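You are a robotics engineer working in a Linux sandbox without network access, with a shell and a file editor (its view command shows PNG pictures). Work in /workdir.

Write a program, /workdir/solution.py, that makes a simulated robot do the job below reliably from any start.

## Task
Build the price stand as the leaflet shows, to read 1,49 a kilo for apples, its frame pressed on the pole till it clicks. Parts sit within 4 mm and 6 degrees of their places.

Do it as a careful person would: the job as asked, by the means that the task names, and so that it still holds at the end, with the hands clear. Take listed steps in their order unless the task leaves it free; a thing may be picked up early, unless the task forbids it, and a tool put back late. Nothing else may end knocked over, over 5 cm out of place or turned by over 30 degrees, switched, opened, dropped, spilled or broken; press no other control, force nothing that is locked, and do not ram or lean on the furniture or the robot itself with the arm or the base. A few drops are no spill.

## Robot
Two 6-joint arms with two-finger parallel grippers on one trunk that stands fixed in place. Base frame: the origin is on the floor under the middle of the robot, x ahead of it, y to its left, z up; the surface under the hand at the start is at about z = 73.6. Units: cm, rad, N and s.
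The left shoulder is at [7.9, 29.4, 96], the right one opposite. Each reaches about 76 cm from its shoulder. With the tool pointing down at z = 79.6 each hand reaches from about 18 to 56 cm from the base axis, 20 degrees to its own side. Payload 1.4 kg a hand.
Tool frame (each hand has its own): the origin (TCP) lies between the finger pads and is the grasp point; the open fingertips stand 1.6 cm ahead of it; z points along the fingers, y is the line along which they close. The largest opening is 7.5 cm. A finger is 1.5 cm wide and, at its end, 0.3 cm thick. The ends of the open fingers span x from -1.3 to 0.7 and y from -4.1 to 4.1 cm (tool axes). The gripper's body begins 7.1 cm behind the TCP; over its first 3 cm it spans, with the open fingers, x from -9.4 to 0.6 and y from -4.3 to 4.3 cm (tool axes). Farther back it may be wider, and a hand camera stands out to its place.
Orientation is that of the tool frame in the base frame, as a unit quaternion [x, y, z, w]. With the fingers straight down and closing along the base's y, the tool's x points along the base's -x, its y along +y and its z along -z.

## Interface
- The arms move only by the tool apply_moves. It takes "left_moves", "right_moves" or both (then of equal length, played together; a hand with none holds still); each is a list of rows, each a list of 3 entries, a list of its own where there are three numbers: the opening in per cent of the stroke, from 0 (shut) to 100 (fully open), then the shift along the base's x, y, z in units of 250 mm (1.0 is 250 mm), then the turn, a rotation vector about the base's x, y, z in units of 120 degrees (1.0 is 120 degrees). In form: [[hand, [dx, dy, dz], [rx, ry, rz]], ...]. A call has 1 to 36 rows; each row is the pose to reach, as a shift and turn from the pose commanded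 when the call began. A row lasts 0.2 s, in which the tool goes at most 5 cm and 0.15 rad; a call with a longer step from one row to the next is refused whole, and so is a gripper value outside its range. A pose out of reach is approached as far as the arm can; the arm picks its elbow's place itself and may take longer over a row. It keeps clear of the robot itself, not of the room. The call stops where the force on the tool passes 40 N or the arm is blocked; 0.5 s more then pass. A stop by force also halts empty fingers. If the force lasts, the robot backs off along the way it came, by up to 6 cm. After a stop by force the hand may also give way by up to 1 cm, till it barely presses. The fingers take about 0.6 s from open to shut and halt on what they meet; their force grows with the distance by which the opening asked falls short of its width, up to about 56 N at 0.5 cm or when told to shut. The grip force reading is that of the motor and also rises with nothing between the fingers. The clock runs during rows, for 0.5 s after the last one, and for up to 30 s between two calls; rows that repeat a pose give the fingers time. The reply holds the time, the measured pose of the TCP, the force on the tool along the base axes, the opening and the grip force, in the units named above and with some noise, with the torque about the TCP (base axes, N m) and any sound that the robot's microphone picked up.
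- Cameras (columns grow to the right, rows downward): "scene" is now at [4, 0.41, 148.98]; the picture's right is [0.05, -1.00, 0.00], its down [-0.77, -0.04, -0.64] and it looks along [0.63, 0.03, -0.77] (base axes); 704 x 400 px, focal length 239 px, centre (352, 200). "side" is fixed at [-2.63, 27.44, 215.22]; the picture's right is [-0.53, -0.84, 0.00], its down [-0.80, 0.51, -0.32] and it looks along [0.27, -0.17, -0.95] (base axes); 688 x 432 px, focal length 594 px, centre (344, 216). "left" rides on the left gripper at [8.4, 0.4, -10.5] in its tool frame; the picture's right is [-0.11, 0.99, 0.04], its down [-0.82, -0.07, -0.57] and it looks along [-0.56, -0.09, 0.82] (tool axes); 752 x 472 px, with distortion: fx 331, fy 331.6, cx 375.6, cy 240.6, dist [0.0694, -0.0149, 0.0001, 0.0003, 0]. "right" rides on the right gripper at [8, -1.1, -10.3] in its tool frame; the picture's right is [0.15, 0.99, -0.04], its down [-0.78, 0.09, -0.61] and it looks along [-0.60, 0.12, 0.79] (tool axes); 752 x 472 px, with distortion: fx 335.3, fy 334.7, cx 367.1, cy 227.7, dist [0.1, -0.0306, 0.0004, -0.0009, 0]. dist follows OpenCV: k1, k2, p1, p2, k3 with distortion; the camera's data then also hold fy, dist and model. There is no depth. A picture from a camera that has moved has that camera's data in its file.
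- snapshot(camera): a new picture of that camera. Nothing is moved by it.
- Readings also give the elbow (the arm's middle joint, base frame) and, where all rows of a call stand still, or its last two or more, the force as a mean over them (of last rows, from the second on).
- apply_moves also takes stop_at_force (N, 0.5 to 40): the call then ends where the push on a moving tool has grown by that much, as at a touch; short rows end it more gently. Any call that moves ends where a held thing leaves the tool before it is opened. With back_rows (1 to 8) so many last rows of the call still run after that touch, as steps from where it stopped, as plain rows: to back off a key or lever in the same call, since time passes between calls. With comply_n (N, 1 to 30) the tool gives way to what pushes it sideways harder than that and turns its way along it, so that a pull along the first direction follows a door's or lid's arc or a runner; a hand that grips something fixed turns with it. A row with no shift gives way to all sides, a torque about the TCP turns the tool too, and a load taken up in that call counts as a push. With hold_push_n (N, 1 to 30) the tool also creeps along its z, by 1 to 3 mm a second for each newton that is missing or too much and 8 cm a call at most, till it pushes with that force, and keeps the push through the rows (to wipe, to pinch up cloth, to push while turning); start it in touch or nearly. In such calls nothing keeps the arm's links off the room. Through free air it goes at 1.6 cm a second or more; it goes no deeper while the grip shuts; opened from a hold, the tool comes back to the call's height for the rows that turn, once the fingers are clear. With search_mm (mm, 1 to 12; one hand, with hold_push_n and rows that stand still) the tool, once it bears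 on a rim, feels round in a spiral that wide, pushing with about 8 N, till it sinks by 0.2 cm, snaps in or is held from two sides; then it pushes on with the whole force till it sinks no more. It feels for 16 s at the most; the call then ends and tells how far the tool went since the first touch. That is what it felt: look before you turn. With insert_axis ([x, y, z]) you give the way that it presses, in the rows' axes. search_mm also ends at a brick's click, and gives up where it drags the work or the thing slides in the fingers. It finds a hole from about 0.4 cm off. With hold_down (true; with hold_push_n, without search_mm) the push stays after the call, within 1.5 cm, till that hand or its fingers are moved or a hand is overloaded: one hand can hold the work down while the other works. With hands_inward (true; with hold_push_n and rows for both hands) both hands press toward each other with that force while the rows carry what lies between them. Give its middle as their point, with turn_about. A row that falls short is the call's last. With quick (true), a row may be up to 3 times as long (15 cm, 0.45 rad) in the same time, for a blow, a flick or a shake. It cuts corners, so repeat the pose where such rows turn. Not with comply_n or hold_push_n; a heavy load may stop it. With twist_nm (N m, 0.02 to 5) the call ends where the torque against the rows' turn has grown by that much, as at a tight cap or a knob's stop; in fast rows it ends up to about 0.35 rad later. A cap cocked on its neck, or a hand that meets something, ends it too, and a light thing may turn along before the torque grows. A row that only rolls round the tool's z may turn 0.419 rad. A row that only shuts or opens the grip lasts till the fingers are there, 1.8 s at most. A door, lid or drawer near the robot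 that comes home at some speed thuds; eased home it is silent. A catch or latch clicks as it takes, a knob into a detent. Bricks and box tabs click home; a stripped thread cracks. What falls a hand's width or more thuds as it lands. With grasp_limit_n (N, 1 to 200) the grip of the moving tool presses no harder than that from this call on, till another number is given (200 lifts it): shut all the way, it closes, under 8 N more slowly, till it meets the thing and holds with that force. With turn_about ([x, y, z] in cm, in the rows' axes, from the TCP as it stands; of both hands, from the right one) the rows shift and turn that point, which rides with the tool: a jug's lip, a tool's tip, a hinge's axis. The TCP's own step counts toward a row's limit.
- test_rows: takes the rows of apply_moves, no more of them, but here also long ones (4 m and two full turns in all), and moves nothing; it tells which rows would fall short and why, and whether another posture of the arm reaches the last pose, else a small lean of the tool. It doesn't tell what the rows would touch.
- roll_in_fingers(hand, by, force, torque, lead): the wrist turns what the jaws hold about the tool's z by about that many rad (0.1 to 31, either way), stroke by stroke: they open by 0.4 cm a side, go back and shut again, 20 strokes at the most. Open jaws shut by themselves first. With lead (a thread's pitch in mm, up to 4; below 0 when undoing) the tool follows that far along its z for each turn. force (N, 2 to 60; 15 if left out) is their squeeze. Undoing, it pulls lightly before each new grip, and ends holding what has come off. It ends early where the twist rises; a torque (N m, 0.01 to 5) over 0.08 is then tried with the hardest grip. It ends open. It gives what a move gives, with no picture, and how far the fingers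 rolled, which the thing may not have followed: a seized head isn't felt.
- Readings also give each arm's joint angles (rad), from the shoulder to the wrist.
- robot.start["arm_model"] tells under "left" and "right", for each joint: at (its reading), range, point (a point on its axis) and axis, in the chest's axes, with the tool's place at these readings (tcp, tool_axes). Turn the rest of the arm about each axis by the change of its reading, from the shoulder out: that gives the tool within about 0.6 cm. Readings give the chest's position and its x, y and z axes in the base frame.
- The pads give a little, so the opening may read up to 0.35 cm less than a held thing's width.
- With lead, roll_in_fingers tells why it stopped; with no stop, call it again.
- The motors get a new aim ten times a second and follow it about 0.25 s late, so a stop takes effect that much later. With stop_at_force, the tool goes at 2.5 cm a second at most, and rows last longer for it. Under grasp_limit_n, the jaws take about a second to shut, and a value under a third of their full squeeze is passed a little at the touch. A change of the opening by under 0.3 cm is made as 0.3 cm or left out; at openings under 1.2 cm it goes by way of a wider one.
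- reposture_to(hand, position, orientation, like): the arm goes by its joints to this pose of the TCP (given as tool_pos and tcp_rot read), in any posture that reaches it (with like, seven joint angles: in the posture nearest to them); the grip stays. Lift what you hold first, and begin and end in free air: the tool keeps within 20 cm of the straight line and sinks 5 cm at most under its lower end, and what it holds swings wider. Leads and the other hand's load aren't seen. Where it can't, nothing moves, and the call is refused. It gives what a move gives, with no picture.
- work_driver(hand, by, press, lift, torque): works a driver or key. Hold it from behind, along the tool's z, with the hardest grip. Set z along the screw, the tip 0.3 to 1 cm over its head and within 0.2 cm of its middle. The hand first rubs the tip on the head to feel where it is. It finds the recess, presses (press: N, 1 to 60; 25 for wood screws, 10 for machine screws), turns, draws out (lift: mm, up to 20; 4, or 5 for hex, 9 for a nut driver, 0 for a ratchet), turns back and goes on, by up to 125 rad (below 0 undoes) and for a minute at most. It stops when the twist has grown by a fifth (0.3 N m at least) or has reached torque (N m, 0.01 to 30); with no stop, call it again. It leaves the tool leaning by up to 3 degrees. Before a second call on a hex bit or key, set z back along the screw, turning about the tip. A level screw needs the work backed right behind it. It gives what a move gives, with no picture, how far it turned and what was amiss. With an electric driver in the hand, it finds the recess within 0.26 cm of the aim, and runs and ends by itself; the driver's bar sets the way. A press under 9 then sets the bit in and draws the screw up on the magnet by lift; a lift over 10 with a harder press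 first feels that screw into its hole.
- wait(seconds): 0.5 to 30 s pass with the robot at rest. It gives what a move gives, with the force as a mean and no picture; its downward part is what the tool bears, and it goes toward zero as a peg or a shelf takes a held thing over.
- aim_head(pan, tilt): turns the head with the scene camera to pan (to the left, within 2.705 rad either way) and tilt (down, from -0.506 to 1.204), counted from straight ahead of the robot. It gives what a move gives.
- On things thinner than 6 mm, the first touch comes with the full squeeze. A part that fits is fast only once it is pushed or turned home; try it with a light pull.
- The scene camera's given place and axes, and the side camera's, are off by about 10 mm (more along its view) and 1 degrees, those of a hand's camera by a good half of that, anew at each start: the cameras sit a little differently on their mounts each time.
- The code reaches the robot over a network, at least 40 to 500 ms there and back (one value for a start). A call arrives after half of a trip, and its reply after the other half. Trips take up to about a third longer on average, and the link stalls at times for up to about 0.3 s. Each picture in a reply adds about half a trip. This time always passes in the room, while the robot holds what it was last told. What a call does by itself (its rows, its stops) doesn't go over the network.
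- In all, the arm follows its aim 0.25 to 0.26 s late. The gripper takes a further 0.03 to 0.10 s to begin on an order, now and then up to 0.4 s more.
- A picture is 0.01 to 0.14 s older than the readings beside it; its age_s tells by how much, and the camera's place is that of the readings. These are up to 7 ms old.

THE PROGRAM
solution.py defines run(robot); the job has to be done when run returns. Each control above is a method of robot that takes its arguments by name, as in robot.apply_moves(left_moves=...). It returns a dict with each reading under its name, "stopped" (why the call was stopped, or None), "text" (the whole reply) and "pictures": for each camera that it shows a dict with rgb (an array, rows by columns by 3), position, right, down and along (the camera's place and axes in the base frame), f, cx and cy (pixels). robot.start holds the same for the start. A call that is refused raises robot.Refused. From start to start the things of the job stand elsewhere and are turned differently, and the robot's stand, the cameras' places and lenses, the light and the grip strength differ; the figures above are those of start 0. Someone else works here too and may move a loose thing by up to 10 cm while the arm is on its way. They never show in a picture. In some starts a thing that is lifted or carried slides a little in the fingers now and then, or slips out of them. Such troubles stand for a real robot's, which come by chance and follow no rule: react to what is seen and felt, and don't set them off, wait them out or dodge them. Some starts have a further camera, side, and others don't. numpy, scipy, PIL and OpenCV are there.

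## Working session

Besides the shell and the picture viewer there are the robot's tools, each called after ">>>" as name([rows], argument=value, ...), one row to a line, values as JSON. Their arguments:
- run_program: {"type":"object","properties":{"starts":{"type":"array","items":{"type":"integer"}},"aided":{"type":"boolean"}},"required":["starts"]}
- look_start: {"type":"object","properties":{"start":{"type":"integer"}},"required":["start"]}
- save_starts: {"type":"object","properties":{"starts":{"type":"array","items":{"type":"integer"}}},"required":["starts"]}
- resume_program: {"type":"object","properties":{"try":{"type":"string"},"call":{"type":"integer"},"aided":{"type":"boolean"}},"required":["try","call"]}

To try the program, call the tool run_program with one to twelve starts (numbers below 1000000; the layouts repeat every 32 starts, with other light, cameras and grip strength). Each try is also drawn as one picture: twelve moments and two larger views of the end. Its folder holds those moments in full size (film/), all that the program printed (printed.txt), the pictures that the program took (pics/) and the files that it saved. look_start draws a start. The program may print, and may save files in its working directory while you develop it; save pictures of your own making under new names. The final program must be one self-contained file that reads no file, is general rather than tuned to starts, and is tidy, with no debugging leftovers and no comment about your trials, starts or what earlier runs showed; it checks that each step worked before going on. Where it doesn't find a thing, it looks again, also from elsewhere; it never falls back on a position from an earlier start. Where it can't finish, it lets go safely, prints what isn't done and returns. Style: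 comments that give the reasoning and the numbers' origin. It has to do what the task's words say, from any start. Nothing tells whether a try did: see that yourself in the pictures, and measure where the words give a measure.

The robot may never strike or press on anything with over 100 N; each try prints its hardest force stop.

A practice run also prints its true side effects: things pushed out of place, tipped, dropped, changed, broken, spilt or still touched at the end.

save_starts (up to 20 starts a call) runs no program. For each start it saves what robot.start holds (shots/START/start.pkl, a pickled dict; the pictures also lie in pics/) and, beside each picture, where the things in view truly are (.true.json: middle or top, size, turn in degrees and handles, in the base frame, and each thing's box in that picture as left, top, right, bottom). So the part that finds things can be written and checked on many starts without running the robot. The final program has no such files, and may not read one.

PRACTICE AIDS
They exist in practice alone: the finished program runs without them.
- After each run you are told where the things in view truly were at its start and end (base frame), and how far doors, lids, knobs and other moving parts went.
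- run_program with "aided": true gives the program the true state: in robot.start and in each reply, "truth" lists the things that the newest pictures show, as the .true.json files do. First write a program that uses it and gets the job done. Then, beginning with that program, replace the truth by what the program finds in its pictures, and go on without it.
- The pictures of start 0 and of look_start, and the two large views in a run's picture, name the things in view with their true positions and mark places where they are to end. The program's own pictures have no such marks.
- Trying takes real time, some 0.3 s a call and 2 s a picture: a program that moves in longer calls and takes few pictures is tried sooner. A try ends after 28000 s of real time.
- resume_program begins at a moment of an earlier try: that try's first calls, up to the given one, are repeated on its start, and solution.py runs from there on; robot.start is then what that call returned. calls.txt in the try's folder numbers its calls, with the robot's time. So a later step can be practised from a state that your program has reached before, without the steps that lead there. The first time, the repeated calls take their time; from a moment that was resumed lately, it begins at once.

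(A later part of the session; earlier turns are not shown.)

```bash
cd /workdir && cat dev/sum.sh dev/lg.sh; dev/sum.sh 040; ls runs/040_start183 | head -80 | tr '\n' ' '
```

```text
#!/bin/bash
cd /workdir; date
for d in runs/$1*; do echo -n "${d#runs/}: "; grep -E "^(=====|height|try|station|Trouble|\w+Error|Not done)|NOTE|calls" $d/log.txt | sed -E 's/^try 2 \[.* -[12]\.[0-9]* *\]$//; s/^height -?0(\.[01][0-9]*)?$//; s/^try 12$//; s/.*NOTE \[.heard: snap.\]//; s/apply_moves: NOTE//; s/===== (tile )?(..).*/|\2/; s/Trouble with the [a-z ]*:/!/; s/ +/ /g' | grep -v '^$' | cut -c1-130 | tr '\n' ' '; echo; done
#!/bin/bash
# lg.sh run from to : compact log between calls
awk -v a=$2 -v b=$3 '{if(match($0,/(look|mv|seek| )\[[0-9]+\]/)){s=substr($0,RSTART,RLENGTH);gsub(/[^0-9]/,"",s);n=s+0} if(n>=a&&n<=b)print}' /workdir/runs/$1*/log.txt | grep -v "^time\|checkpoint" | sed -E 's/ q \[[^]]*\]//; s/([0-9]\.[0-9])[0-9]([] ])/\1\2/g; s/ +/ /g; s/\[ /[/g; s/ \]/]/g; s/ doubt\[[^]]*\] [0-9.]+s//' | cut -c1-${4:-230}
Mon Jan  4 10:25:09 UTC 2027
040_start171: |su |fo |po |fr  [82] ['heard: thud', 'stopped in row 8 (left hand): the held thing left the tool; the commanded pose is now the measured one'] ! the left arm was stopped (stopped in row 8 (left hand): the held thing left the tool; the commanded pose is now the measured one |fr ! the frame can't be seen where expected |fr ! no free way for the left arm |fr ! the frame can't be seen where expected |fr ! the frame can't be seen where expected Not done: frame, tile one, tile four, tile nine, tile kilo, card, check time 371 calls 116 
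040_start172: |su |fo |po |fr |on |fo |ni |ki |ca height -0.29 |ch time 922 calls 320 
040_start175: |su |fo |po |fr ! the frame can't be seen where expected |fr |on |fo |ni |ki |ca ! the left hand can't reach that far |ca ! the card and the frame can't be seen where expected |ca ! the card and the frame can't be seen where expected |ca ! the card and the frame can't be seen where expected |ca ! the card and the frame can't be seen where expected Not done: card, check time 1271 calls 329 
040_start176: |su |fo |po |fr ! the frame can't be seen where expected |fr |on |fo |ni |ki |ca |ch time 956 calls 306 
040_start177: |su |fo |po |fr ! the frame and the pole can't be seen where expected |fr  [68] ['the left forearm leant on something, up to 33 N', 'stops so far: 1', 'stopped in row 28 (left hand): the arm was blocked;   [69] reposture_to: NOTE ['stops so far: 1']  [70] reposture_to: NOTE ['stops so far: 1'] ! the left arm was stopped (stopped in row 28 (left hand): the arm was blocked; the commanded pose is now the measured one) |fr  [71] ['stops so far: 1']  [72] ['stops so far: 1']  [73] aim_head: NOTE ['stops so far: 1']  [75] ['the left forearm leant on something, up to 11 N', 'stops so far: 2', 'stopped in row 28 (left hand): the arm was blocked (  [76] reposture_to: NOTE ['stops so far: 2']  [77] reposture_to: NOTE ['stops so far: 2'] ! the left arm was stopped (stopped in row 28 (left hand): the arm was blocked (forearm on something outside); the commanded pose  |fr  [78] ['stops so far: 2']  [79] ['stops so far: 2']  [80] aim_head: NOTE ['stops so far: 2']  [82] ['stops so far: 2']  [83] ['stops so far: 2'] ! the frame can't be seen where expected |fr  [85] ['stops so far: 2']  [86] ['stops so far: 2']  [87] ['stops so far: 2']  [88] aim_head: NOTE ['stops so far: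 2']  [90] ['the left forearm leant on something, up to 8 N', 'stops so far: 2']  [91] ['stops so far: 2'] ! the frame and the pole can't be seen where expected Not done: frame, tile one, tile four, tile nine, tile kilo, card, check  [94] ['stops so far: 2']  [95] ['stops so far: 2']  [96] ['stops so far: 2']  [97] ['stops so far: 2']  [98] ['stops so far: 2']  [99] ['stops so far: 2']  [100] ['stops so far: 2']  [101] ['stops so far: 2']  [102] ['stops so far: 2']  [103] ['stops so far: 2']  [104] ['stops so far: 2']  [105] ['stops so far: 2'] time 459 calls 105 
040_start178: |su |fo |po |fr try 17 |on |fo |ni |ki |ca height -0.39 |ch height -0.26 time 944 calls 298 
040_start179: |su ! the tile nine can't be told from the others |su ! the tile one can't be told from the others |su |fo |po |fr try 2 [0.18 1.1 0.03] try 2 [0.35 0.72 0.01] try 2 [ 0.14 0.37 -0.02] |on |fo |ni |ki |ca |ch time 1396 calls 368 
040_start180: |su |fo |po |fr |on |fo |ni |ki |ca |ch time 1016 calls 318 
040_start181: |su |fo |po |fr ! the frame can't be seen where expected |fr  [97] ['heard: thud', 'stopped in row 21 (left hand): the held thing left the tool; the commanded pose is now the measured one'] ! the left arm was stopped (stopped in row 21 (left hand): the held thing left the tool; the commanded pose is now the measured on |fr  [116] ['stopped in row 7 (right hand): the held thing left the tool; the commanded pose is now the measured one'] ! the right arm was stopped (stopped in row 7 (right hand): the held thing left the tool; the commanded pose is now the measured o |fr |on |fo |ni |ki |ca height -0.21 |ch time 1185 calls 371 
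040_start182: |su |fo |po try 2 [-0.3 0.49 0.02] |fr |on |fo |ni |ki |ca ! the card can't be seen where expected |ca ! the card can't be seen where expected |ca height -0.22 |ch time 1219 calls 386 
040_start183: |su |fo |po |fr ! the frame and the pole can't be seen where expected |fr |on ! the tile one can't be seen where expected |on ! the tile one can't be found |on ! the tile one can't be found |on ! the tile one can't be found |on |fo ! no hand can reach the tile four |fo ! no hand can reach the tile four |fo ! the tile four can't be found |fo ! the tile four can't be found |fo ! the tile four can't be found Not done: tile four, tile nine, tile kilo, card, check time 836 calls 231 
040_start184: |su |fo |po |fr |on |fo |ni |ki |ca height -0.27 |ch time 944 calls 279 
calls.txt film film.png k008l.jpg k010r.jpg k010sl.jpg k010sr.jpg k010ss.jpg k013l.jpg k015l.jpg k018l.jpg k025l.jpg k029l.jpg k029r.jpg k032l.jpg k032r.jpg k042l.jpg k042r.jpg k048l.jpg k048r.jpg k051l.jpg k053l.jpg k055l.jpg k059l.jpg k064l.jpg k064r.jpg k069ss.jpg k071l.jpg k075l.jpg k075r.jpg k078l.jpg k078r.jpg k081l.jpg k081r.jpg k088r.jpg k093l.jpg k093r.jpg k096l.jpg k096r.jpg k104l.jpg k104r.jpg k111l.jpg k111r.jpg k115r.jpg k119ss.jpg k121r.jpg k121sr.jpg k123r.jpg k123sr.jpg k125r.jpg k125sr.jpg k127r.jpg k127sr.jpg k130ss.jpg k132l.jpg k132sl.jpg k134l.jpg k134sl.jpg k136l.jpg k136sl.jpg k138l.jpg k138sl.jpg k141ss.jpg k143l.jpg k143sl.jpg k145l.jpg k145sl.jpg k147l.jpg k147sl.jpg k149l.jpg k149sl.jpg k152ss.jpg k154l.jpg k154sl.jpg k156l.jpg k156sl.jpg k159l.jpg k159sl.jpg k161l.jpg k163l.jpg 
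```

```bash
cd /workdir && grep -v '^   mv\|cand' runs/040_start183/log.txt | cut -c1-230 | sed -n '25,140p'
```

```text
 seek[10] tile 6 right True 3.1s rack
 figure card scene apples
 figure tile 1 right nine
 figure tile 2 right seven
 figure tile 3 right one
 figure tile 4 right kilo
 figure tile 5 right six
 figure tile 6 right four
===== foot
== checkpoint before_foot at call 10
time 92
===== pole
== checkpoint before_pole at call 10
time 105
 look[13] l doubt[0.93] 8.5s S[0.57, 0.57] board:0.46 card:0.84 pole:0.62 dl[-0.21 -0.26  0.06 -0.16 -0.39  0.8 ] d_pole[-0.1  -0.15  0.    0.42 -0.04 -0.16]
 look[15] l doubt[0.32] 2.9s S[0.62] board:0.53 card:0.77 pole:0.71 dl[ 0.   -0.    0.02  0.19  0.27 -0.  ] d_pole[-0.04  0.03 -0.   -0.08 -0.06  0.81]
 look[18] l doubt[0.37] 2.3s S[0.58, 0.6] board:0.53 card:0.60 pole:0.76 dl[ 0.08 -0.03  0.06  0.23 -0.33 -0.34] d_pole[-0.05  0.07  0.01 -0.48 -0.56  0.42]
 look[25] l doubt[0.35] 1.5s S[0.65] pole:0.84 board:0.54 card:0.71 dl[ 0.06  0.02  0.05 -0.11  0.4  -0.01] d_pole[-0.06  0.12 -0.08 -1.12  0.58 -0.08]
== checkpoint pole at call 26
 look[29] l+r doubt[1.0, 1.0] 4.5s S[0.65] foot:0.93/0.85 pole:0.63/0.66 dl[ 0.7   0.4  -0.32  0.94  2.16 -0.88] dr[-0.18 -0.46 -0.42 -0.54 -0.02 -0.55] d_pole[-0.26 -0.99 -0.05 -1.18 -1.41  0.16] d_foot[ 0.07 -0.16  0.    0.01 -0
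off [-0.99 -1.38  5.41 -1.28 -2.98  0.55]
 look[32] l+r doubt[0.38, 0.2] 3.8s S[0.64] foot:0.92/0.87 pole:0.58/0.68 dl[ 0.14  0.06  0.12 -0.47 -0.09  0.04] dr[ 0.01 -0.02 -0.01 -0.04  0.   -0.03] d_pole[-0.1  -0.07 -0.21 -0.09  0.46  0.22] d_foot[ 0.02 -0.01  0.   -0.03  
off [-0.23 -0.25  2.86 -0.27  0.29  0.31]
 look[42] l+r doubt[0.29, 0.2] 3.4s S[0.64] foot:0.91/0.87 pole:0.69/0.63 dl[ 0.03  0.01 -0.04  0.23  0.17 -0.12] dr[ 0.   -0.01 -0.02  0.   -0.03 -0.08] d_pole[ 0.03 -0.19  0.02 -0.91 -0.37  0.08] d_foot[ 0.03 -0.   -0.    0.03 -
off [ 0.02 -0.11  1.04 -0.74 -0.16 -0.01]
try 2 [ 0.02 -0.11 -1.3 ]
 look[48] l+r doubt[0.39, 0.2] 3.6s S[0.57, 0.57] foot:0.85/0.91 pole:0.54/0.60 dl[-0.12 -0.15  0.01  0.47 -0.26  0.04] dr[-0.02  0.04  0.01 -0.04 -0.01  0.04] d_pole[-0.04 -0.03 -0.04 -0.01  0.08 -0.8 ]
height -0.04
===== frame
== checkpoint before_frame at call 48
time 237
 look[51] l doubt[1.0] 1.4s S[0.63] frame:0.63 dl[ 0.25  0.31 -0.1  -0.65  0.53  0.57] d_frame[-0.11 -0.04 -0.14  0.31 -0.24  0.08]
 look[53] l doubt[0.35] 1.3s S[0.65] frame:0.65 dl[ 0.01  0.   -0.   -0.04  0.02 -0.02] d_frame[-0.03 -0.01 -0.01  0.49 -0.42 -0.06]
 look[55] l doubt[0.35] 1.4s S[0.66] frame:0.66 dl[-0.    0.01  0.   -0.   -0.01  0.04] d_frame[ 0.01  0.02 -0.05 -0.06  0.32  0.09]
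 look[59] l doubt[0.35] 1.2s S[0.72] frame:0.72 dl[-0.  0.  0. -0. -0. -0.] d_frame[ 0.07 -0.04  0.02 -0.04 -0.32 -0.2 ]
== checkpoint frame at call 61
 look[64] l+r doubt[1.0, 1.0] 11.6s S[0.01, 0.01] foot:0.01/0.03 pole:0.01/0.00 frame:0.44/0.51 dl[0. 0. 0. 0. 0. 0.] dr[0. 0. 0. 0. 0. 0.] d_frame[0. 0. 0. 0. 0. 0.] d_pole[0. 0. 0. 0. 0. 0.]
Trouble with the frame: the frame and the pole can't be seen where expected
===== frame
== checkpoint before_frame at call 64
time 298
 seek[69] foot scene True 0.5s table
 seek[69] board scene True 0.8s table
 seek[69] rack scene True 1.0s table
 look[71] l doubt[1.0] 1.6s S[0.6, 0.55] frame:0.60 dl[ 0.  0.  0. -0. -0.  0.] d_frame[-0.54 -0.9   0.15 -0.41 -1.03 -8.08]
 look[75] r+l doubt[1.0, 1.0] 3.0s S[0.68] frame:0.70/0.68 dr[ 0.21 -0.04 -0.27 -0.03 -1.4  -0.49] dl[ 0.13 -0.31 -0.02  0.1  -0.37 -2.17] d_frame[ 0.47 -0.07 -0.53 -0.27  1.91 -4.6 ]
 look[78] r+l doubt[0.45, 0.2] 2.4s S[0.63] frame:0.63/0.73 dr[-0.03  0.04 -0.11 -0.84  0.   -0.67] dl[-0.02 -0.02  0.   -0.18 -0.09 -0.06] d_frame[-0.01  0.01  0.   -0.28  0.04  0.14]
 look[81] r+l doubt[0.37, 0.2] 2.4s S[0.64] frame:0.64/0.74 dr[-0.03  0.15  0.07 -0.25  0.08  0.12] dl[-0.01  0.02  0.04 -0.06 -0.01  0.04] d_frame[-0.01 -0.07  0.02  0.14 -0.02 -0.2 ]
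 look[88] r doubt[0.23] 1.2s S[0.66] frame:0.66 dr[-0.  0. -0. -0. -0. -0.] d_frame[-0.02  0.06  0.14  0.57 -3.17 -0.5 ]
== checkpoint frame at call 90
 look[93] r+l doubt[1.0, 1.0] 7.3s S[0.54, 0.54] foot:0.79/0.98 pole:0.54/0.00 frame:0.56/0.71 dr[-0.08  0.26 -0.17  0.45  1.74  0.5 ] dl[ 0.25  0.28 -0.22 -1.52  0.03  0.42] d_frame[ 0.04  0.16  0.14 -1.01  1.06 -0.47] d_pole[-0.
off [ 0.13 -0.57  3.98 -0.81  2.52 -0.39]
 look[96] r+l doubt[0.36, 0.2] 4.8s S[0.58, 0.58] foot:0.80/0.97 pole:0.58/0.00 frame:0.60/0.73 dr[-0.05  0.09  0.09 -0.28 -0.18  0.04] dl[ 0.03  0.01  0.01  0.03  0.09 -0.04] d_frame[ 0.03  0.11 -0.12  0.23 -0.21 -0.15] d_pole[ 0
off [ 0.46  0.31  1.72  0.55 -1.36 -0.59]
 look[104] r+l doubt[0.3, 0.2] 6.1s S[0.58, 0.58] foot:0.79/0.98 pole:0.61/0.00 frame:0.54/0.73 dr[ 0.03 -0.07  0.    0.2  -0.04 -0.18] dl[-0.03 -0.01  0.01  0.03 -0.1   0.1 ] d_frame[-0.04 -0.08  0.01 -0.02  0.09  0.3 ] d_pole[-0
off [ 0.06  0.05  0.18 -0.69  0.12  0.14]
try 2 [ 0.06  0.05 -1.39]
   [106] apply_moves: NOTE ['heard: snap']
try 12
 look[111] r+l doubt[0.41, 0.2] 4.1s S[0.62, 0.62] foot:0.98/0.81 pole:0.00/0.64 frame:0.78/0.56 dr[ 0.17 -0.02 -0.28 -0.31  0.09 -0.11] dl[ 0.01  0.01  0.04 -0.02  0.1  -0.05] d_frame[-0.07  0.01 -0.   -0.17 -0.23  0.28]
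height 0.0
===== tile one
== checkpoint before_one at call 111
time 481
 look[115] r doubt[1.0] 5.5s S[0.39, 0.39] rack:0.57 one:0.39 four:0.72 nine:0.74 kilo:0.48 six:0.56 seven:0.55 dr[0. 0. 0. 0. 0. 0.] d_tile one[0. 0. 0. 0. 0. 0.]
Trouble with the tile one: the tile one can't be seen where expected
===== tile one
== checkpoint before_one at call 115
time 496
 seek[119] foot scene True 0.7s table
 seek[119] board scene True 0.6s table
 seek[119] rack scene True 1.3s table
 seek[119] tile one scene True 0.6s rack
 look[121] r doubt[0.95] 1.6s S[0.64] foot:0.98 board:0.00 rack:0.55 dr[ 0.09  0.12 -0.08  0.12  0.67  0.43]
 seek[121] tile one right True 0.4s rack
 figure tile one right None
 look[123] r doubt[1.0] 1.7s S[0.72] foot:0.79 board:0.00 rack:0.69 dr[-0.1   0.   -0.02  0.55  0.58  0.39]
 seek[123] tile one right True 0.5s rack
 figure tile one right None
 look[125] r doubt[1.0] 3.2s S[0.57, 0.56] foot:0.98 board:0.00 rack:0.50 dr[ 0.02  0.17 -0.02  0.1   0.42  0.31]
 seek[125] tile one right True 0.4s rack
 figure tile one right None
 look[127] r doubt[0.95] 2.9s S[0.52, 0.52] foot:0.97 board:0.00 rack:0.44 dr[ 0.1   0.06  0.05 -0.09  0.29  0.21]
 seek[127] tile one right True 1.3s rack
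 figure tile one right None
Trouble with the tile one: the tile one can't be found
===== tile one
== checkpoint before_one at call 127
time 532
 seek[130] foot scene True 0.8s table
 seek[130] board scene True 0.6s table
 seek[130] rack scene True 1.1s table
 seek[130] tile one scene True 0.2s rack
 look[132] l doubt[1.0] 1.7s S[0.65] foot:0.25 board:0.81 rack:0.55 dl[-0.12 -0.19 -0.18 -0.75 -0.05  0.33]
 seek[132] tile one left True 0.5s rack
 figure tile one left None
 look[134] l doubt[1.0] 1.4s S[0.7] foot:0.97 board:0.80 rack:0.57 dl[ 0.14  0.05 -0.21 -0.47 -0.87  0.16]
 seek[134] tile one left True 0.3s foot
 figure tile one left None
 look[136] l doubt[1.0] 1.4s S[0.7] foot:0.84 board:0.00 rack:0.60 dl[ 0.35 -0.09 -0.09 -0.26 -0.48 -0.21]
 seek[136] tile one left True 0.4s rack
 figure tile one left None
 look[138] l doubt[1.0] 1.4s S[0.69] foot:0.86 board:0.82 rack:0.59 dl[-0.14 -0.1  -0.02 -0.84 -0.03  0.31]
 seek[138] tile one left True 0.3s rack
 figure tile one left None
Trouble with the tile one: the tile one can't be found
===== tile one
== checkpoint before_one at call 138
time 560
 seek[141] foot scene True 1.1s table
 seek[141] board scene True 0.6s table
 seek[141] rack scene True 1.1s table
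 seek[141] tile one scene True 0.2s rack
 look[143] l doubt[0.55] 1.8s S[0.57, 0.59] foot:0.00 board:0.52 rack:0.59 dl[-0.09  0.63  0.29 -2.39 -3.05 -1.19]
 seek[143] tile one left True 0.4s rack
 figure tile one left None
```

```bash
cd /workdir && cat dev/ks.py; python3 dev/ks.py 040_start183 400 69 115 119 121; cat runs/040_start183/printed.txt | tail -30; ls runs/040_start183/ | grep -v '^k'
```

```text
# ks.py run scale names...  : sheet of the debug drawings
import sys,glob,cv2,numpy as np
exec(open('/workdir/dev/bundle.py').read())
d=glob.glob(f'/workdir/runs/{sys.argv[1]}*')[0];h=int(sys.argv[2]);ims=[]
for k in sys.argv[3:]:
    for f in sorted(glob.glob(f'{d}/k{k}*.jpg')):
        im=cv2.imread(f)[...,::-1];s=min(h/im.shape[0],1.6*h/im.shape[1],1.5);im=cv2.resize(im,None,fx=s,fy=s,interpolation=cv2.INTER_AREA).copy()
        cv2.putText(im,f.split('/')[-1][1:-4],(2,14),0,.5,(255,0,255),2);ims.append(im)
sheet(ims,'/workdir/pics/m.png',1800)
calls.txt
film
film.png
log.txt
looks.pkl
moves.pkl
pics
printed.txt
solution.py
state_before_foot.pkl
state_before_four.pkl
state_before_frame.pkl
state_before_one.pkl
state_before_pole.pkl
state_before_survey.pkl
state_end.pkl
state_frame.pkl
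state_one.pkl
state_pole.pkl
```

View /workdir/pics/m.png

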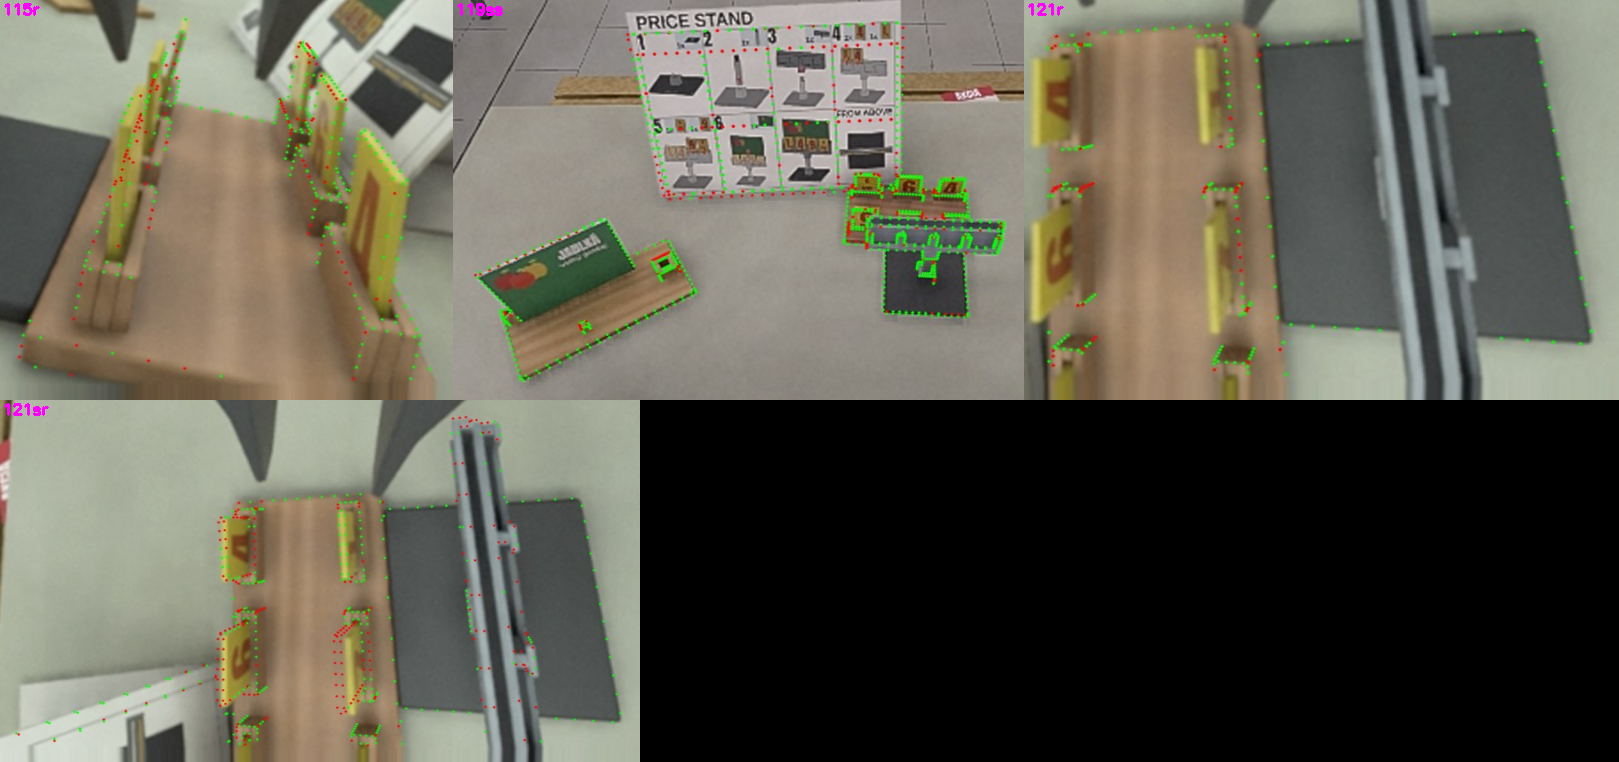

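```bash
cd /workdir && dev/lg.sh 040_start183 149 200 200 | grep -v cand
```

```text
 look[149] l S[0.6] foot:0.6 board:0.0 rack:0.6 dl[-0.0 -0.0 -0.0 -0.7 -0.2 0.2]
 seek[149] tile one left True 0.4s rack
 figure tile one left None
Trouble with the tile one: the tile one can't be found
===== tile one
 mv[150] l travel 54.8 miss [0.3 0.2 0.1] F [1.9, 1.6, 0.7]
 seek[152] foot scene True 0.8s table
 seek[152] board scene True 0.6s table
 seek[152] rack scene True 1.1s table
 seek[152] tile one scene True 0.2s rack
 mv[153] l travel 56.3 miss [-0.2 0.1 -0.1] F [-4.1, 1.4, -0.3]
 look[154] l S[0.59, 0.6] foot:0.0 board:0.4 rack:0.6 dl[-0.2 0.5 0.5 -2.0 -2.1 -0.2]
 seek[154] tile one left True 0.3s rack
 figure tile one left None
 mv[155] l travel 2.3 miss [-0.0 0.1 0.0] F [-6.9, 2.0, -1.9]
 look[156] l S[0.7] foot:0.9 board:0.2 rack:0.7 dl[0.1 -0.0 0.0 -0.5 -0.8 0.2]
 seek[156] tile one left True 0.3s rack
 figure tile one left None
 mv[158] l travel 1.5 miss [-0.0 0.0 -0.1] F [4.0, -2.5, -0.2]
 look[159] l S[0.7] foot:0.8 board:0.0 rack:0.6 dl[0. 0.1 0.0 0.6 0.2 0.3]
 seek[159] tile one left True 0.3s rack
 figure tile one left back
 mv[160] l travel 6.7 miss [-0.1 0.0 -0.2] F [-6.7, 2.8, -1.5]
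 look[161] l S[0.6] rack:0.6 one:0.6 four:0.7 nine:0.8 kilo:0.6 six:0.7 seven:0.5 dl[0.0 0.0 0.0 0.7 0.2 -0.3] d_tile one[0.0 0.1 -0. 1.3 0. -0.0]
 mv[162] l trace 2.7 miss [-0.3 -0.0 -0.8] F [0.6, 0.7, 1.4]
 look[163] l S[0.6] rack:0.6 one:0.6 four:0.8 nine:0.8 kilo:0.8 six:0.8 seven:0.2 dl[0.1 0.0 0.0 -0.4 0.1 0.3] d_tile one[0.1 0.0 0. 1.3 -0.1 -0.9]
 mv[164] l settle 0.9 miss [0.0 0.0 0.6] F [4.8, -2.2, 0.1]
 mv[165] l settle 0.6 miss [-0.1 0.0 -0.0] F [4.6, -1.0, -0.9]
 mv[166] l trace 3.5 miss [0.2 -0.2 0.3] F [-5.6, 2.8, 0.2]
 look[167] l S[0.6] rack:0.6 one:0.6 four:0.8 nine:0.8 kilo:0.8 six:0.8 seven:0.3 dl[0.0 0.0 0.0 -0.2 -0.0 0.1] d_tile one[-0.0 -0.0 0. 0.7 -0.0 -0.6]
 mv[168] l settle 0.5 miss [-0.1 -0.0 -0.0] F [-1.9, 1.2, 0.1]
 mv[169] l settle 0.1 miss [-0.0 0.0 0.0] F [-4.4, 1.8, -0.4]
 mv[170] l grip 0.0 miss [0.2 -0.0 0.0] F [-0.4, 1.2, 0.0]
 mv[171] l trace 3.0 miss [0.1 0.0 -0.0] F [0.6, -0.7, -2.2]
 look[172] l S[0.7] one:0.7 rack:0.6 four:0.8 nine:0.9 kilo:0.8 six:0.8 seven:0.5 dl[0.0 -0.0 0.0 0.3 0.1 -0.3] d_tile one[-0.1 -0.0 0.0 -0.3 0.5 0.0]
 mv[173] l travel 16.9 miss [0. -0.0 -0.1] F [4.2, -1.8, 1.1]
 mv[174] r travel 50.3 miss [-0.3 0.0 0.0] F [-0.6, -0.6, 2.1]
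 look[176] l+r S[0.6] foot:0.86/0.9 pole:0.50/0.0 frame:0.65/0.6 one:0.67/0.5 dl[0.0 0.0 -0.0 0.2 0.2 0.1] dr[0.0 -0.0 -0.1 0.1 0.4 0.1] d_tile one[-0.1 0.0 0.0 -0.0 0.1 -0.6] d_frame[-0.0 0. 0. 0.0 -
off [0.5 -0.1 7.1 2.1 -11.6 -2.2]
 mv[177] l trace 2.5 miss [0.0 -0.0 0.1] F [0.1, 0.1, 1.1]
 look[179] l+r S[0.6] foot:0.87/0.9 pole:0.49/0.0 frame:0.66/0.6 one:0.69/0.6 dl[0.2 -0. 0.0 -0.0 0.2 -0.3] dr[-0. -0.0 -0.0 -0. -0.1 0.0] d_tile one[-0.1 -0.0 -0.1 -0.0 0.4 0.3] d_frame[0.0 -0. 0.0 -
off [0.5 -0.3 4.6 2.5 -11.0 -1.8]
 mv[180] l settle 0.1 miss [-0.0 0.0 -0.1] F [0.1, 0.0, 0.2]
 mv[183] l trace 3.2 miss [-0.1 0.1 -0.2] F [-0.5, 0.1, 0.2]
 look[185] l+r S[0.6] foot:0.87/0.8 pole:0.49/0.0 frame:0.68/0.6 one:0.59/0.8 dl[-0.2 0. -0.0 0.1 -0.0 0.7] dr[0.0 0. 0.0 0.0 0.0 -0.0] d_tile one[0.1 0.0 0.2 0.2 0.1 -0.6] d_frame[0.0 -0.0 -0.0 -0.0 
off [-0.0 -0.0 1.3 -0.1 0.4 -0.9]
try 2 [-0.0 -0.0 -1.6]
 mv[186] l trace 0.9 miss [-0.0 -0.0 -0.0] F [4.9, -2.1, 0.2]
 mv[187] l grip 0.0 miss [0.0 0.0 -0.0] F [0.8, 0.4, -0.4]
 mv[188] l grip 0.0 miss [-0.0 -0.1 0.0] F [0.7, -1.1, 0.2]
 mv[189] l trace 5.0 miss [0.0 0.0 0.1] F [-0.3, -1.4, -3.1]
 look[191] l+r S[0.6] foot:0.88/0.8 pole:0.00/0.4 frame:0.61/0.7 one:0.71/0.5 dl[-0.0 -0.0 -0.0 0.1 -0.0 -0.1] dr[-0.0 0.0 0.0 0. -0.0 0.0] d_tile one[-0.0 -0.0 -0.0 0.1 -0.0 0.0]
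height -0.02
===== tile four
Trouble with the tile four: no hand can reach the tile four
===== tile four
 mv[192] l travel 54.1 miss [-0.1 -0.2 -0.0] F [1.0, 1.3, 0.8]
 mv[193] r travel 50.2 miss [0.0 0.0 -0.2] F [1.7, 0.4, -0.9]
 seek[195] foot scene True 1.3s table
 seek[195] board scene True 0.9s table
 seek[195] rack scene True 0.9s table
 seek[195] tile four scene True 0.3s rack
 mv[196] r travel 58.1 miss [0.0 -0.0 0.2] F [-3.5, -0.2, 0.1]
 look[197] r S[0.6] foot:0.8 board:0.0 rack:0.6 dr[0.0 0.1 0.0 0.7 -0.1 0.6]
 seek[197] tile four right True 0.6s rack
 figure tile four right four
Trouble with the tile four: no hand can reach the tile four
===== tile four
 mv[198] r travel 58.1 miss [-0.0 -0.1 0.0] F [2.1, -2.2, 0.7]
 seek[200] foot scene True 1.2s table
 seek[200] board scene True 0.6s table
 seek[200] rack scene True 1.0s table
 seek[200] tile four scene True 0.3s rack
```

View /workdir/runs/040_start183/film.png

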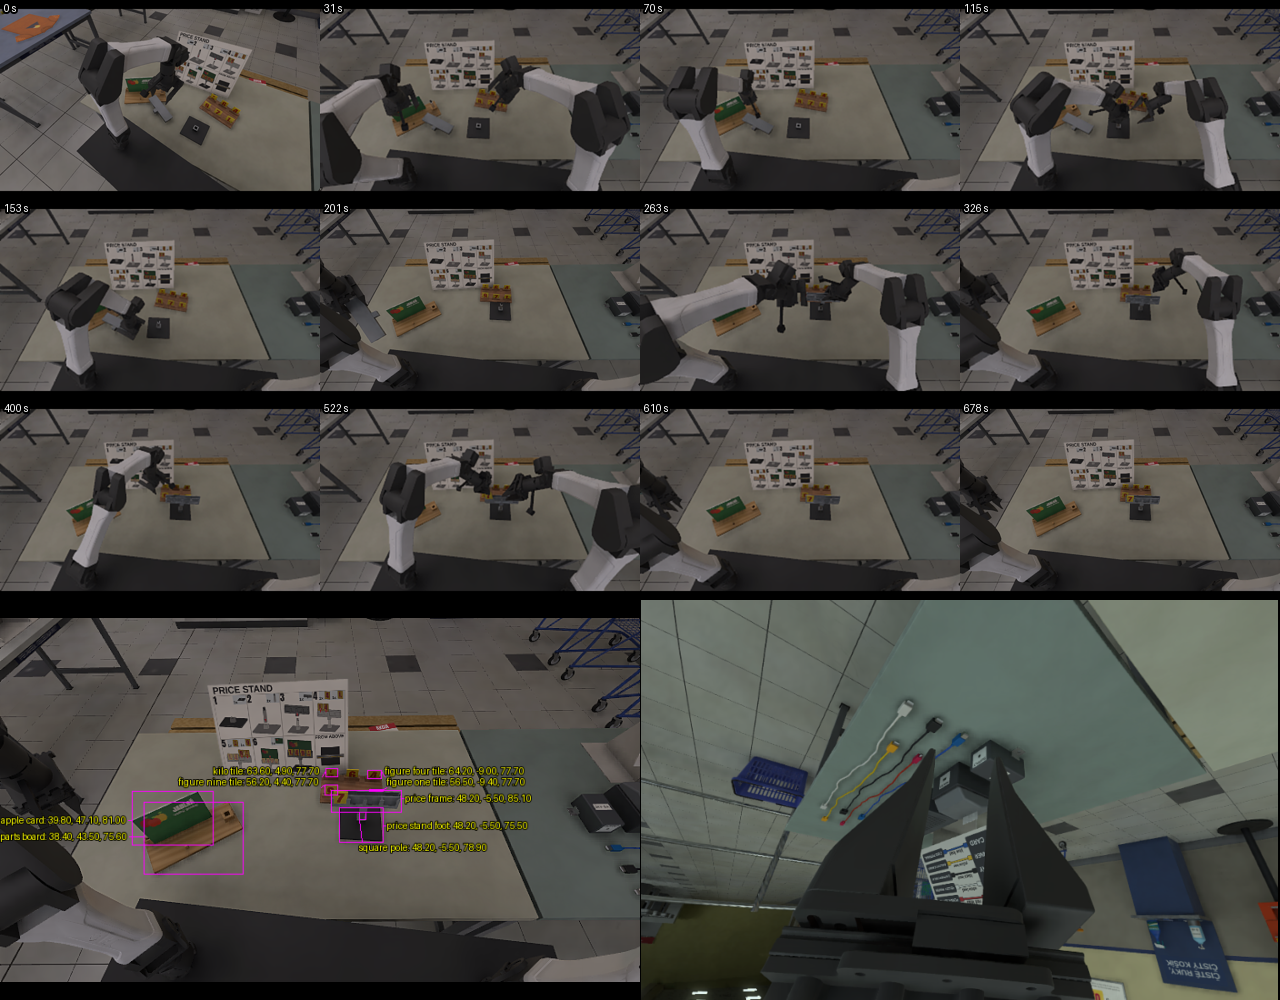

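```bash
cd /workdir && dev/lg.sh 040_start183 55 71 250 | grep -v cand; sed -n 57,68p runs/040_start183/calls.txt | cut -c1-200; cat dev/x_7.py dev/x_8.py
```

```text
 look[55] l S[0.6] frame:0.6 dl[-0. 0.0 0. -0. -0.0 0.0] d_frame[0.0 0.0 -0.0 -0.0 0.3 0.0]
 mv[56] l settle 0.2 miss [0.0 0.0 0.] F [0.3, -0.3, -0.8]
 mv[57] l grip 0.0 miss [0.0 0.0 0.0] F [-0.2, -0.1, 1.2]
 mv[58] l trace 3.0 miss [0.2 -0.0 0.0] F [0.2, -0.6, -3.4]
 look[59] l S[0.7] frame:0.7 dl[-0. 0. 0. -0. -0. -0.] d_frame[0.0 -0.0 0.0 -0.0 -0.3 -0.2]
 mv[61] l travel 15.8 miss [17.2 -7.4 -13.1] F [-13.8, 9.3, 32.3]
 mv[62] r travel 54.2 miss [0.1 0.1 0.2] F [0.9, -0.6, 1.0]
 look[64] l+r S[0.01, 0.0] foot:0.01/0.0 pole:0.01/0.0 frame:0.44/0.5 dl[0. 0. 0. 0. 0. 0.] dr[0. 0. 0. 0. 0. 0.] d_frame[0. 0. 0. 0. 0. 0.] d_pole[0. 0. 0. 0. 0. 0.]
Trouble with the frame: the frame and the pole can't be seen where expected
===== frame
 mv[65] l grip 0.0 miss [-0.1 0.0 0.3] F [2.4, -0.8, 3.1]
 mv[66] r travel 54.3 miss [-0.1 0.1 -0.3] F [0.3, 0.8, -2.0]
 mv[67] l travel 59.2 miss [-0.0 0.0 -0.2] F [1.0, 2.2, 0.3]
 seek[69] foot scene True 0.5s table
 seek[69] board scene True 0.8s table
 seek[69] rack scene True 1.0s table
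 mv[70] l travel 48.9 miss [0.3 0.0 -0.6] F [-2.2, 1.1, -1.6]
 look[71] l S[0.6, 0.5] frame:0.6 dl[0. 0. 0. -0. -0. 0.] d_frame[-0.5 -0.9 0.1 -0.4 -1.0 -8.0]
57 156.5 s apply_moves
58 158.6 s apply_moves
59 158.9 s snapshot
60 167.3 s apply_moves
61 170.3 s apply_moves
62 177.1 s apply_moves
63 177.4 s snapshot
64 177.8 s snapshot
65 184.7 s apply_moves
66 191.2 s apply_moves
67 199.0 s apply_moves
68 200.3 s aim_head
def square(sign):
    return [(sign * x, sign * x, z, share, 0) for x, z, share in
            ((-0.4, 0.6, 1), (-0.4, -0.45, 1), (0.7, -0.55, 1), (0.4, -0.9, 0), (0, -1.1, 0))]
def run(robot):
    g=checkpoint(robot,'03[13]*/state_frame.pkl');w=g.world;name='frame';arm=g.holder(name);arm.lag=np.array([-LAG,LAG])
    t=np.linspace(0,1,19)
    spiral=[(0,0,.5,0,0),(0,0,-.25,0,0)]+[(r*np.cos(a),r*np.sin(a),z,0,0) for r,a,z in zip(.2+.4*t,6*np.pi*t,-.3-.35*t)]+[(0,0,-.7,0,0),(0,0,-1.1,0,0)]
    J=dict(tilt=Joint("pole",(0,0,7),1.6,tilt=(-.18,.18),way=square(-1)),spiral=Joint("pole",(0,0,7),1.6,way=spiral))
    J['tilt'].corner=vec(.535,.535,0)
    seat=g.seats(name)[0];marks=['foot','pole','frame']
    tool=lambda M:w.poses['pole']@seat@M@inv(arm.in_hand)
    eyes=g.onlookers(arm,name,w.poses['pole']@seat)
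    def rel():
        g.look(eyes,marks,[name]);return deg(twist(inv(w.poses['pole']@seat)@g.place('frame')))
    rel()
    for k in ['spiral','tilt']*4:
        way=J[k].poses(w.scale)
        arm.line(tool(shift(0,0,.3)@way[0]),.5);rel()
        arm.settle(tool(way[0]),vec(0.12, 0.12, 0.35, 0.025, 0.025, 0.015),arm.in_hand)
        arm.trace([tool(M) for M in way[1:]],.2);o=rel();print('RES',k,o,w.poses['foot'][:2,3])
        arm.trace([shift(0,0,3.5-o[2])@arm.tool],.4)
def square(sign):
    return [(sign * x, sign * x, z, share, 0) for x, z, share in
            ((-0.4, 0.6, 1), (-0.4, -0.45, 1), (0.7, -0.55, 1), (0.4, -0.9, 0), (0, -1.1, 0))]
def run(robot):
    g=checkpoint(robot,'033*/state_pole.pkl');w=g.world;name='pole';arm=g.holder(name);arm.lag=np.array([-LAG,LAG])
    t=np.linspace(0,1,19)
    spiral=[(0,0,.5,0,0),(0,0,-.25,0,0)]+[(r*np.cos(a),r*np.sin(a),z,0,0) for r,a,z in zip(.2+.4*t,6*np.pi*t,-.3-.35*t)]+[(0,0,-.7,0,0),(0,0,-1.1,0,0)]
    J=dict(tilt=Joint("foot",(0,0,.8),2.39,tilt=(-.18,.18),way=square(1)),spiral=Joint("foot",(0,0,.8),2.39,way=spiral))
    J['tilt'].corner=vec(.7,.7,0)
    S=g.seats(name);seat=S[np.argmin(apart(w.poses['foot']@S,g.place('pole'))[1])];marks=['foot','pole']
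    tool=lambda M:w.poses['foot']@seat@M@inv(arm.in_hand)
    eyes=g.onlookers(arm,name,w.poses['foot']@seat)
    def rel():
        g.look(eyes,marks,[name]);return deg(twist(inv(w.poses['foot']@seat)@g.place('pole')))
    rel()
    for k in ['spiral','tilt']*4:
        way=J[k].poses(w.scale)
        arm.line(tool(shift(0,0,.3)@way[0]),.5);rel()
        arm.settle(tool(way[0]),vec(0.12, 0.12, 0.35, 0.025, 0.025, 0.015),arm.in_hand)
        arm.trace([tool(M) for M in way[1:]],.2);o=rel();print('RES',k,o,w.poses['foot'][:2,3])
        arm.trace([shift(0,0,3.5-o[2])@arm.tool],.4)
```

```bash
cd /workdir && grep -l "left the tool" runs/*/log.txt runs/*/printed.txt 2>/dev/null | while read f; do echo "$f: $(grep -E '^=====|left the tool|thud' $f | grep -v Trouble | sed -E 's/===== /|/; s/apply_moves: NOTE//; s/stopped in row//; s/the held thing left the tool.*/LEFT/' | tr '\n' ' ' | cut -c1-330)"; done; ls runs | wc -l; grep -il "someone\|moved by" runs/*/*.txt | head; ls runs/ | tail -50 | tr '\n' ' '
```

```text
runs/033_start9/log.txt:    [15]  [' 7 (right hand): LEFT TROUBLE the right arm was stopped ( 7 (right hand): LEFT 
runs/039_start131/log.txt: |survey |foot    [27]  [' 8 (left hand): LEFT |pole |frame |tile one |tile four |tile nine |tile kilo |card 
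runs/039_start132/log.txt: |survey |foot    [26]  [' 9 (right hand): LEFT |pole |frame |tile one |tile four |tile nine |tile kilo 
runs/039_start133/log.txt: |survey |foot |pole |frame    [69]  [' 9 (left hand): LEFT |tile one |tile four |tile nine |tile kilo |card 
runs/039_start137/log.txt: |survey |foot |pole |frame |tile one |tile four |tile nine    [178]  [' 8 (right hand): LEFT 
runs/039_start139/log.txt: |survey |foot    [68]  [' 8 (left hand): LEFT    [85]  [' 13 (left hand): LEFT |pole |frame 
runs/040_start171/log.txt: |survey |foot |pole |frame    [82]  ['heard: thud', ' 8 (left hand): LEFT |frame |frame |frame |frame 
runs/040_start181/log.txt: |survey |foot |pole |frame |frame    [97]  ['heard: thud', ' 21 (left hand): LEFT |frame    [116]  [' 7 (right hand): LEFT |frame |tile one |tile four |tile nine |tile kilo |card |check 
82
024_start2 025_start2 025_start35 026_start0 026_start2 027_start2 028_start2 029_start5 030_start0 031_start0 031_start3 031_start4 031_start6 032_start6 033_start0 033_start3 033_start6 033_start7 033_start8 033_start9 034_start6 035_start0 036_start3 037_start6 038_start128 038_start129 039_start130 039_start131 039_start132 039_start133 039_start134 039_start135 039_start136 039_start137 039_start138 039_start139 039_start141 039_start142 040_start171 040_start172 040_start175 040_start176 040_start177 040_start178 040_start179 040_start180 040_start181 040_start182 040_start183 040_start184 
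```

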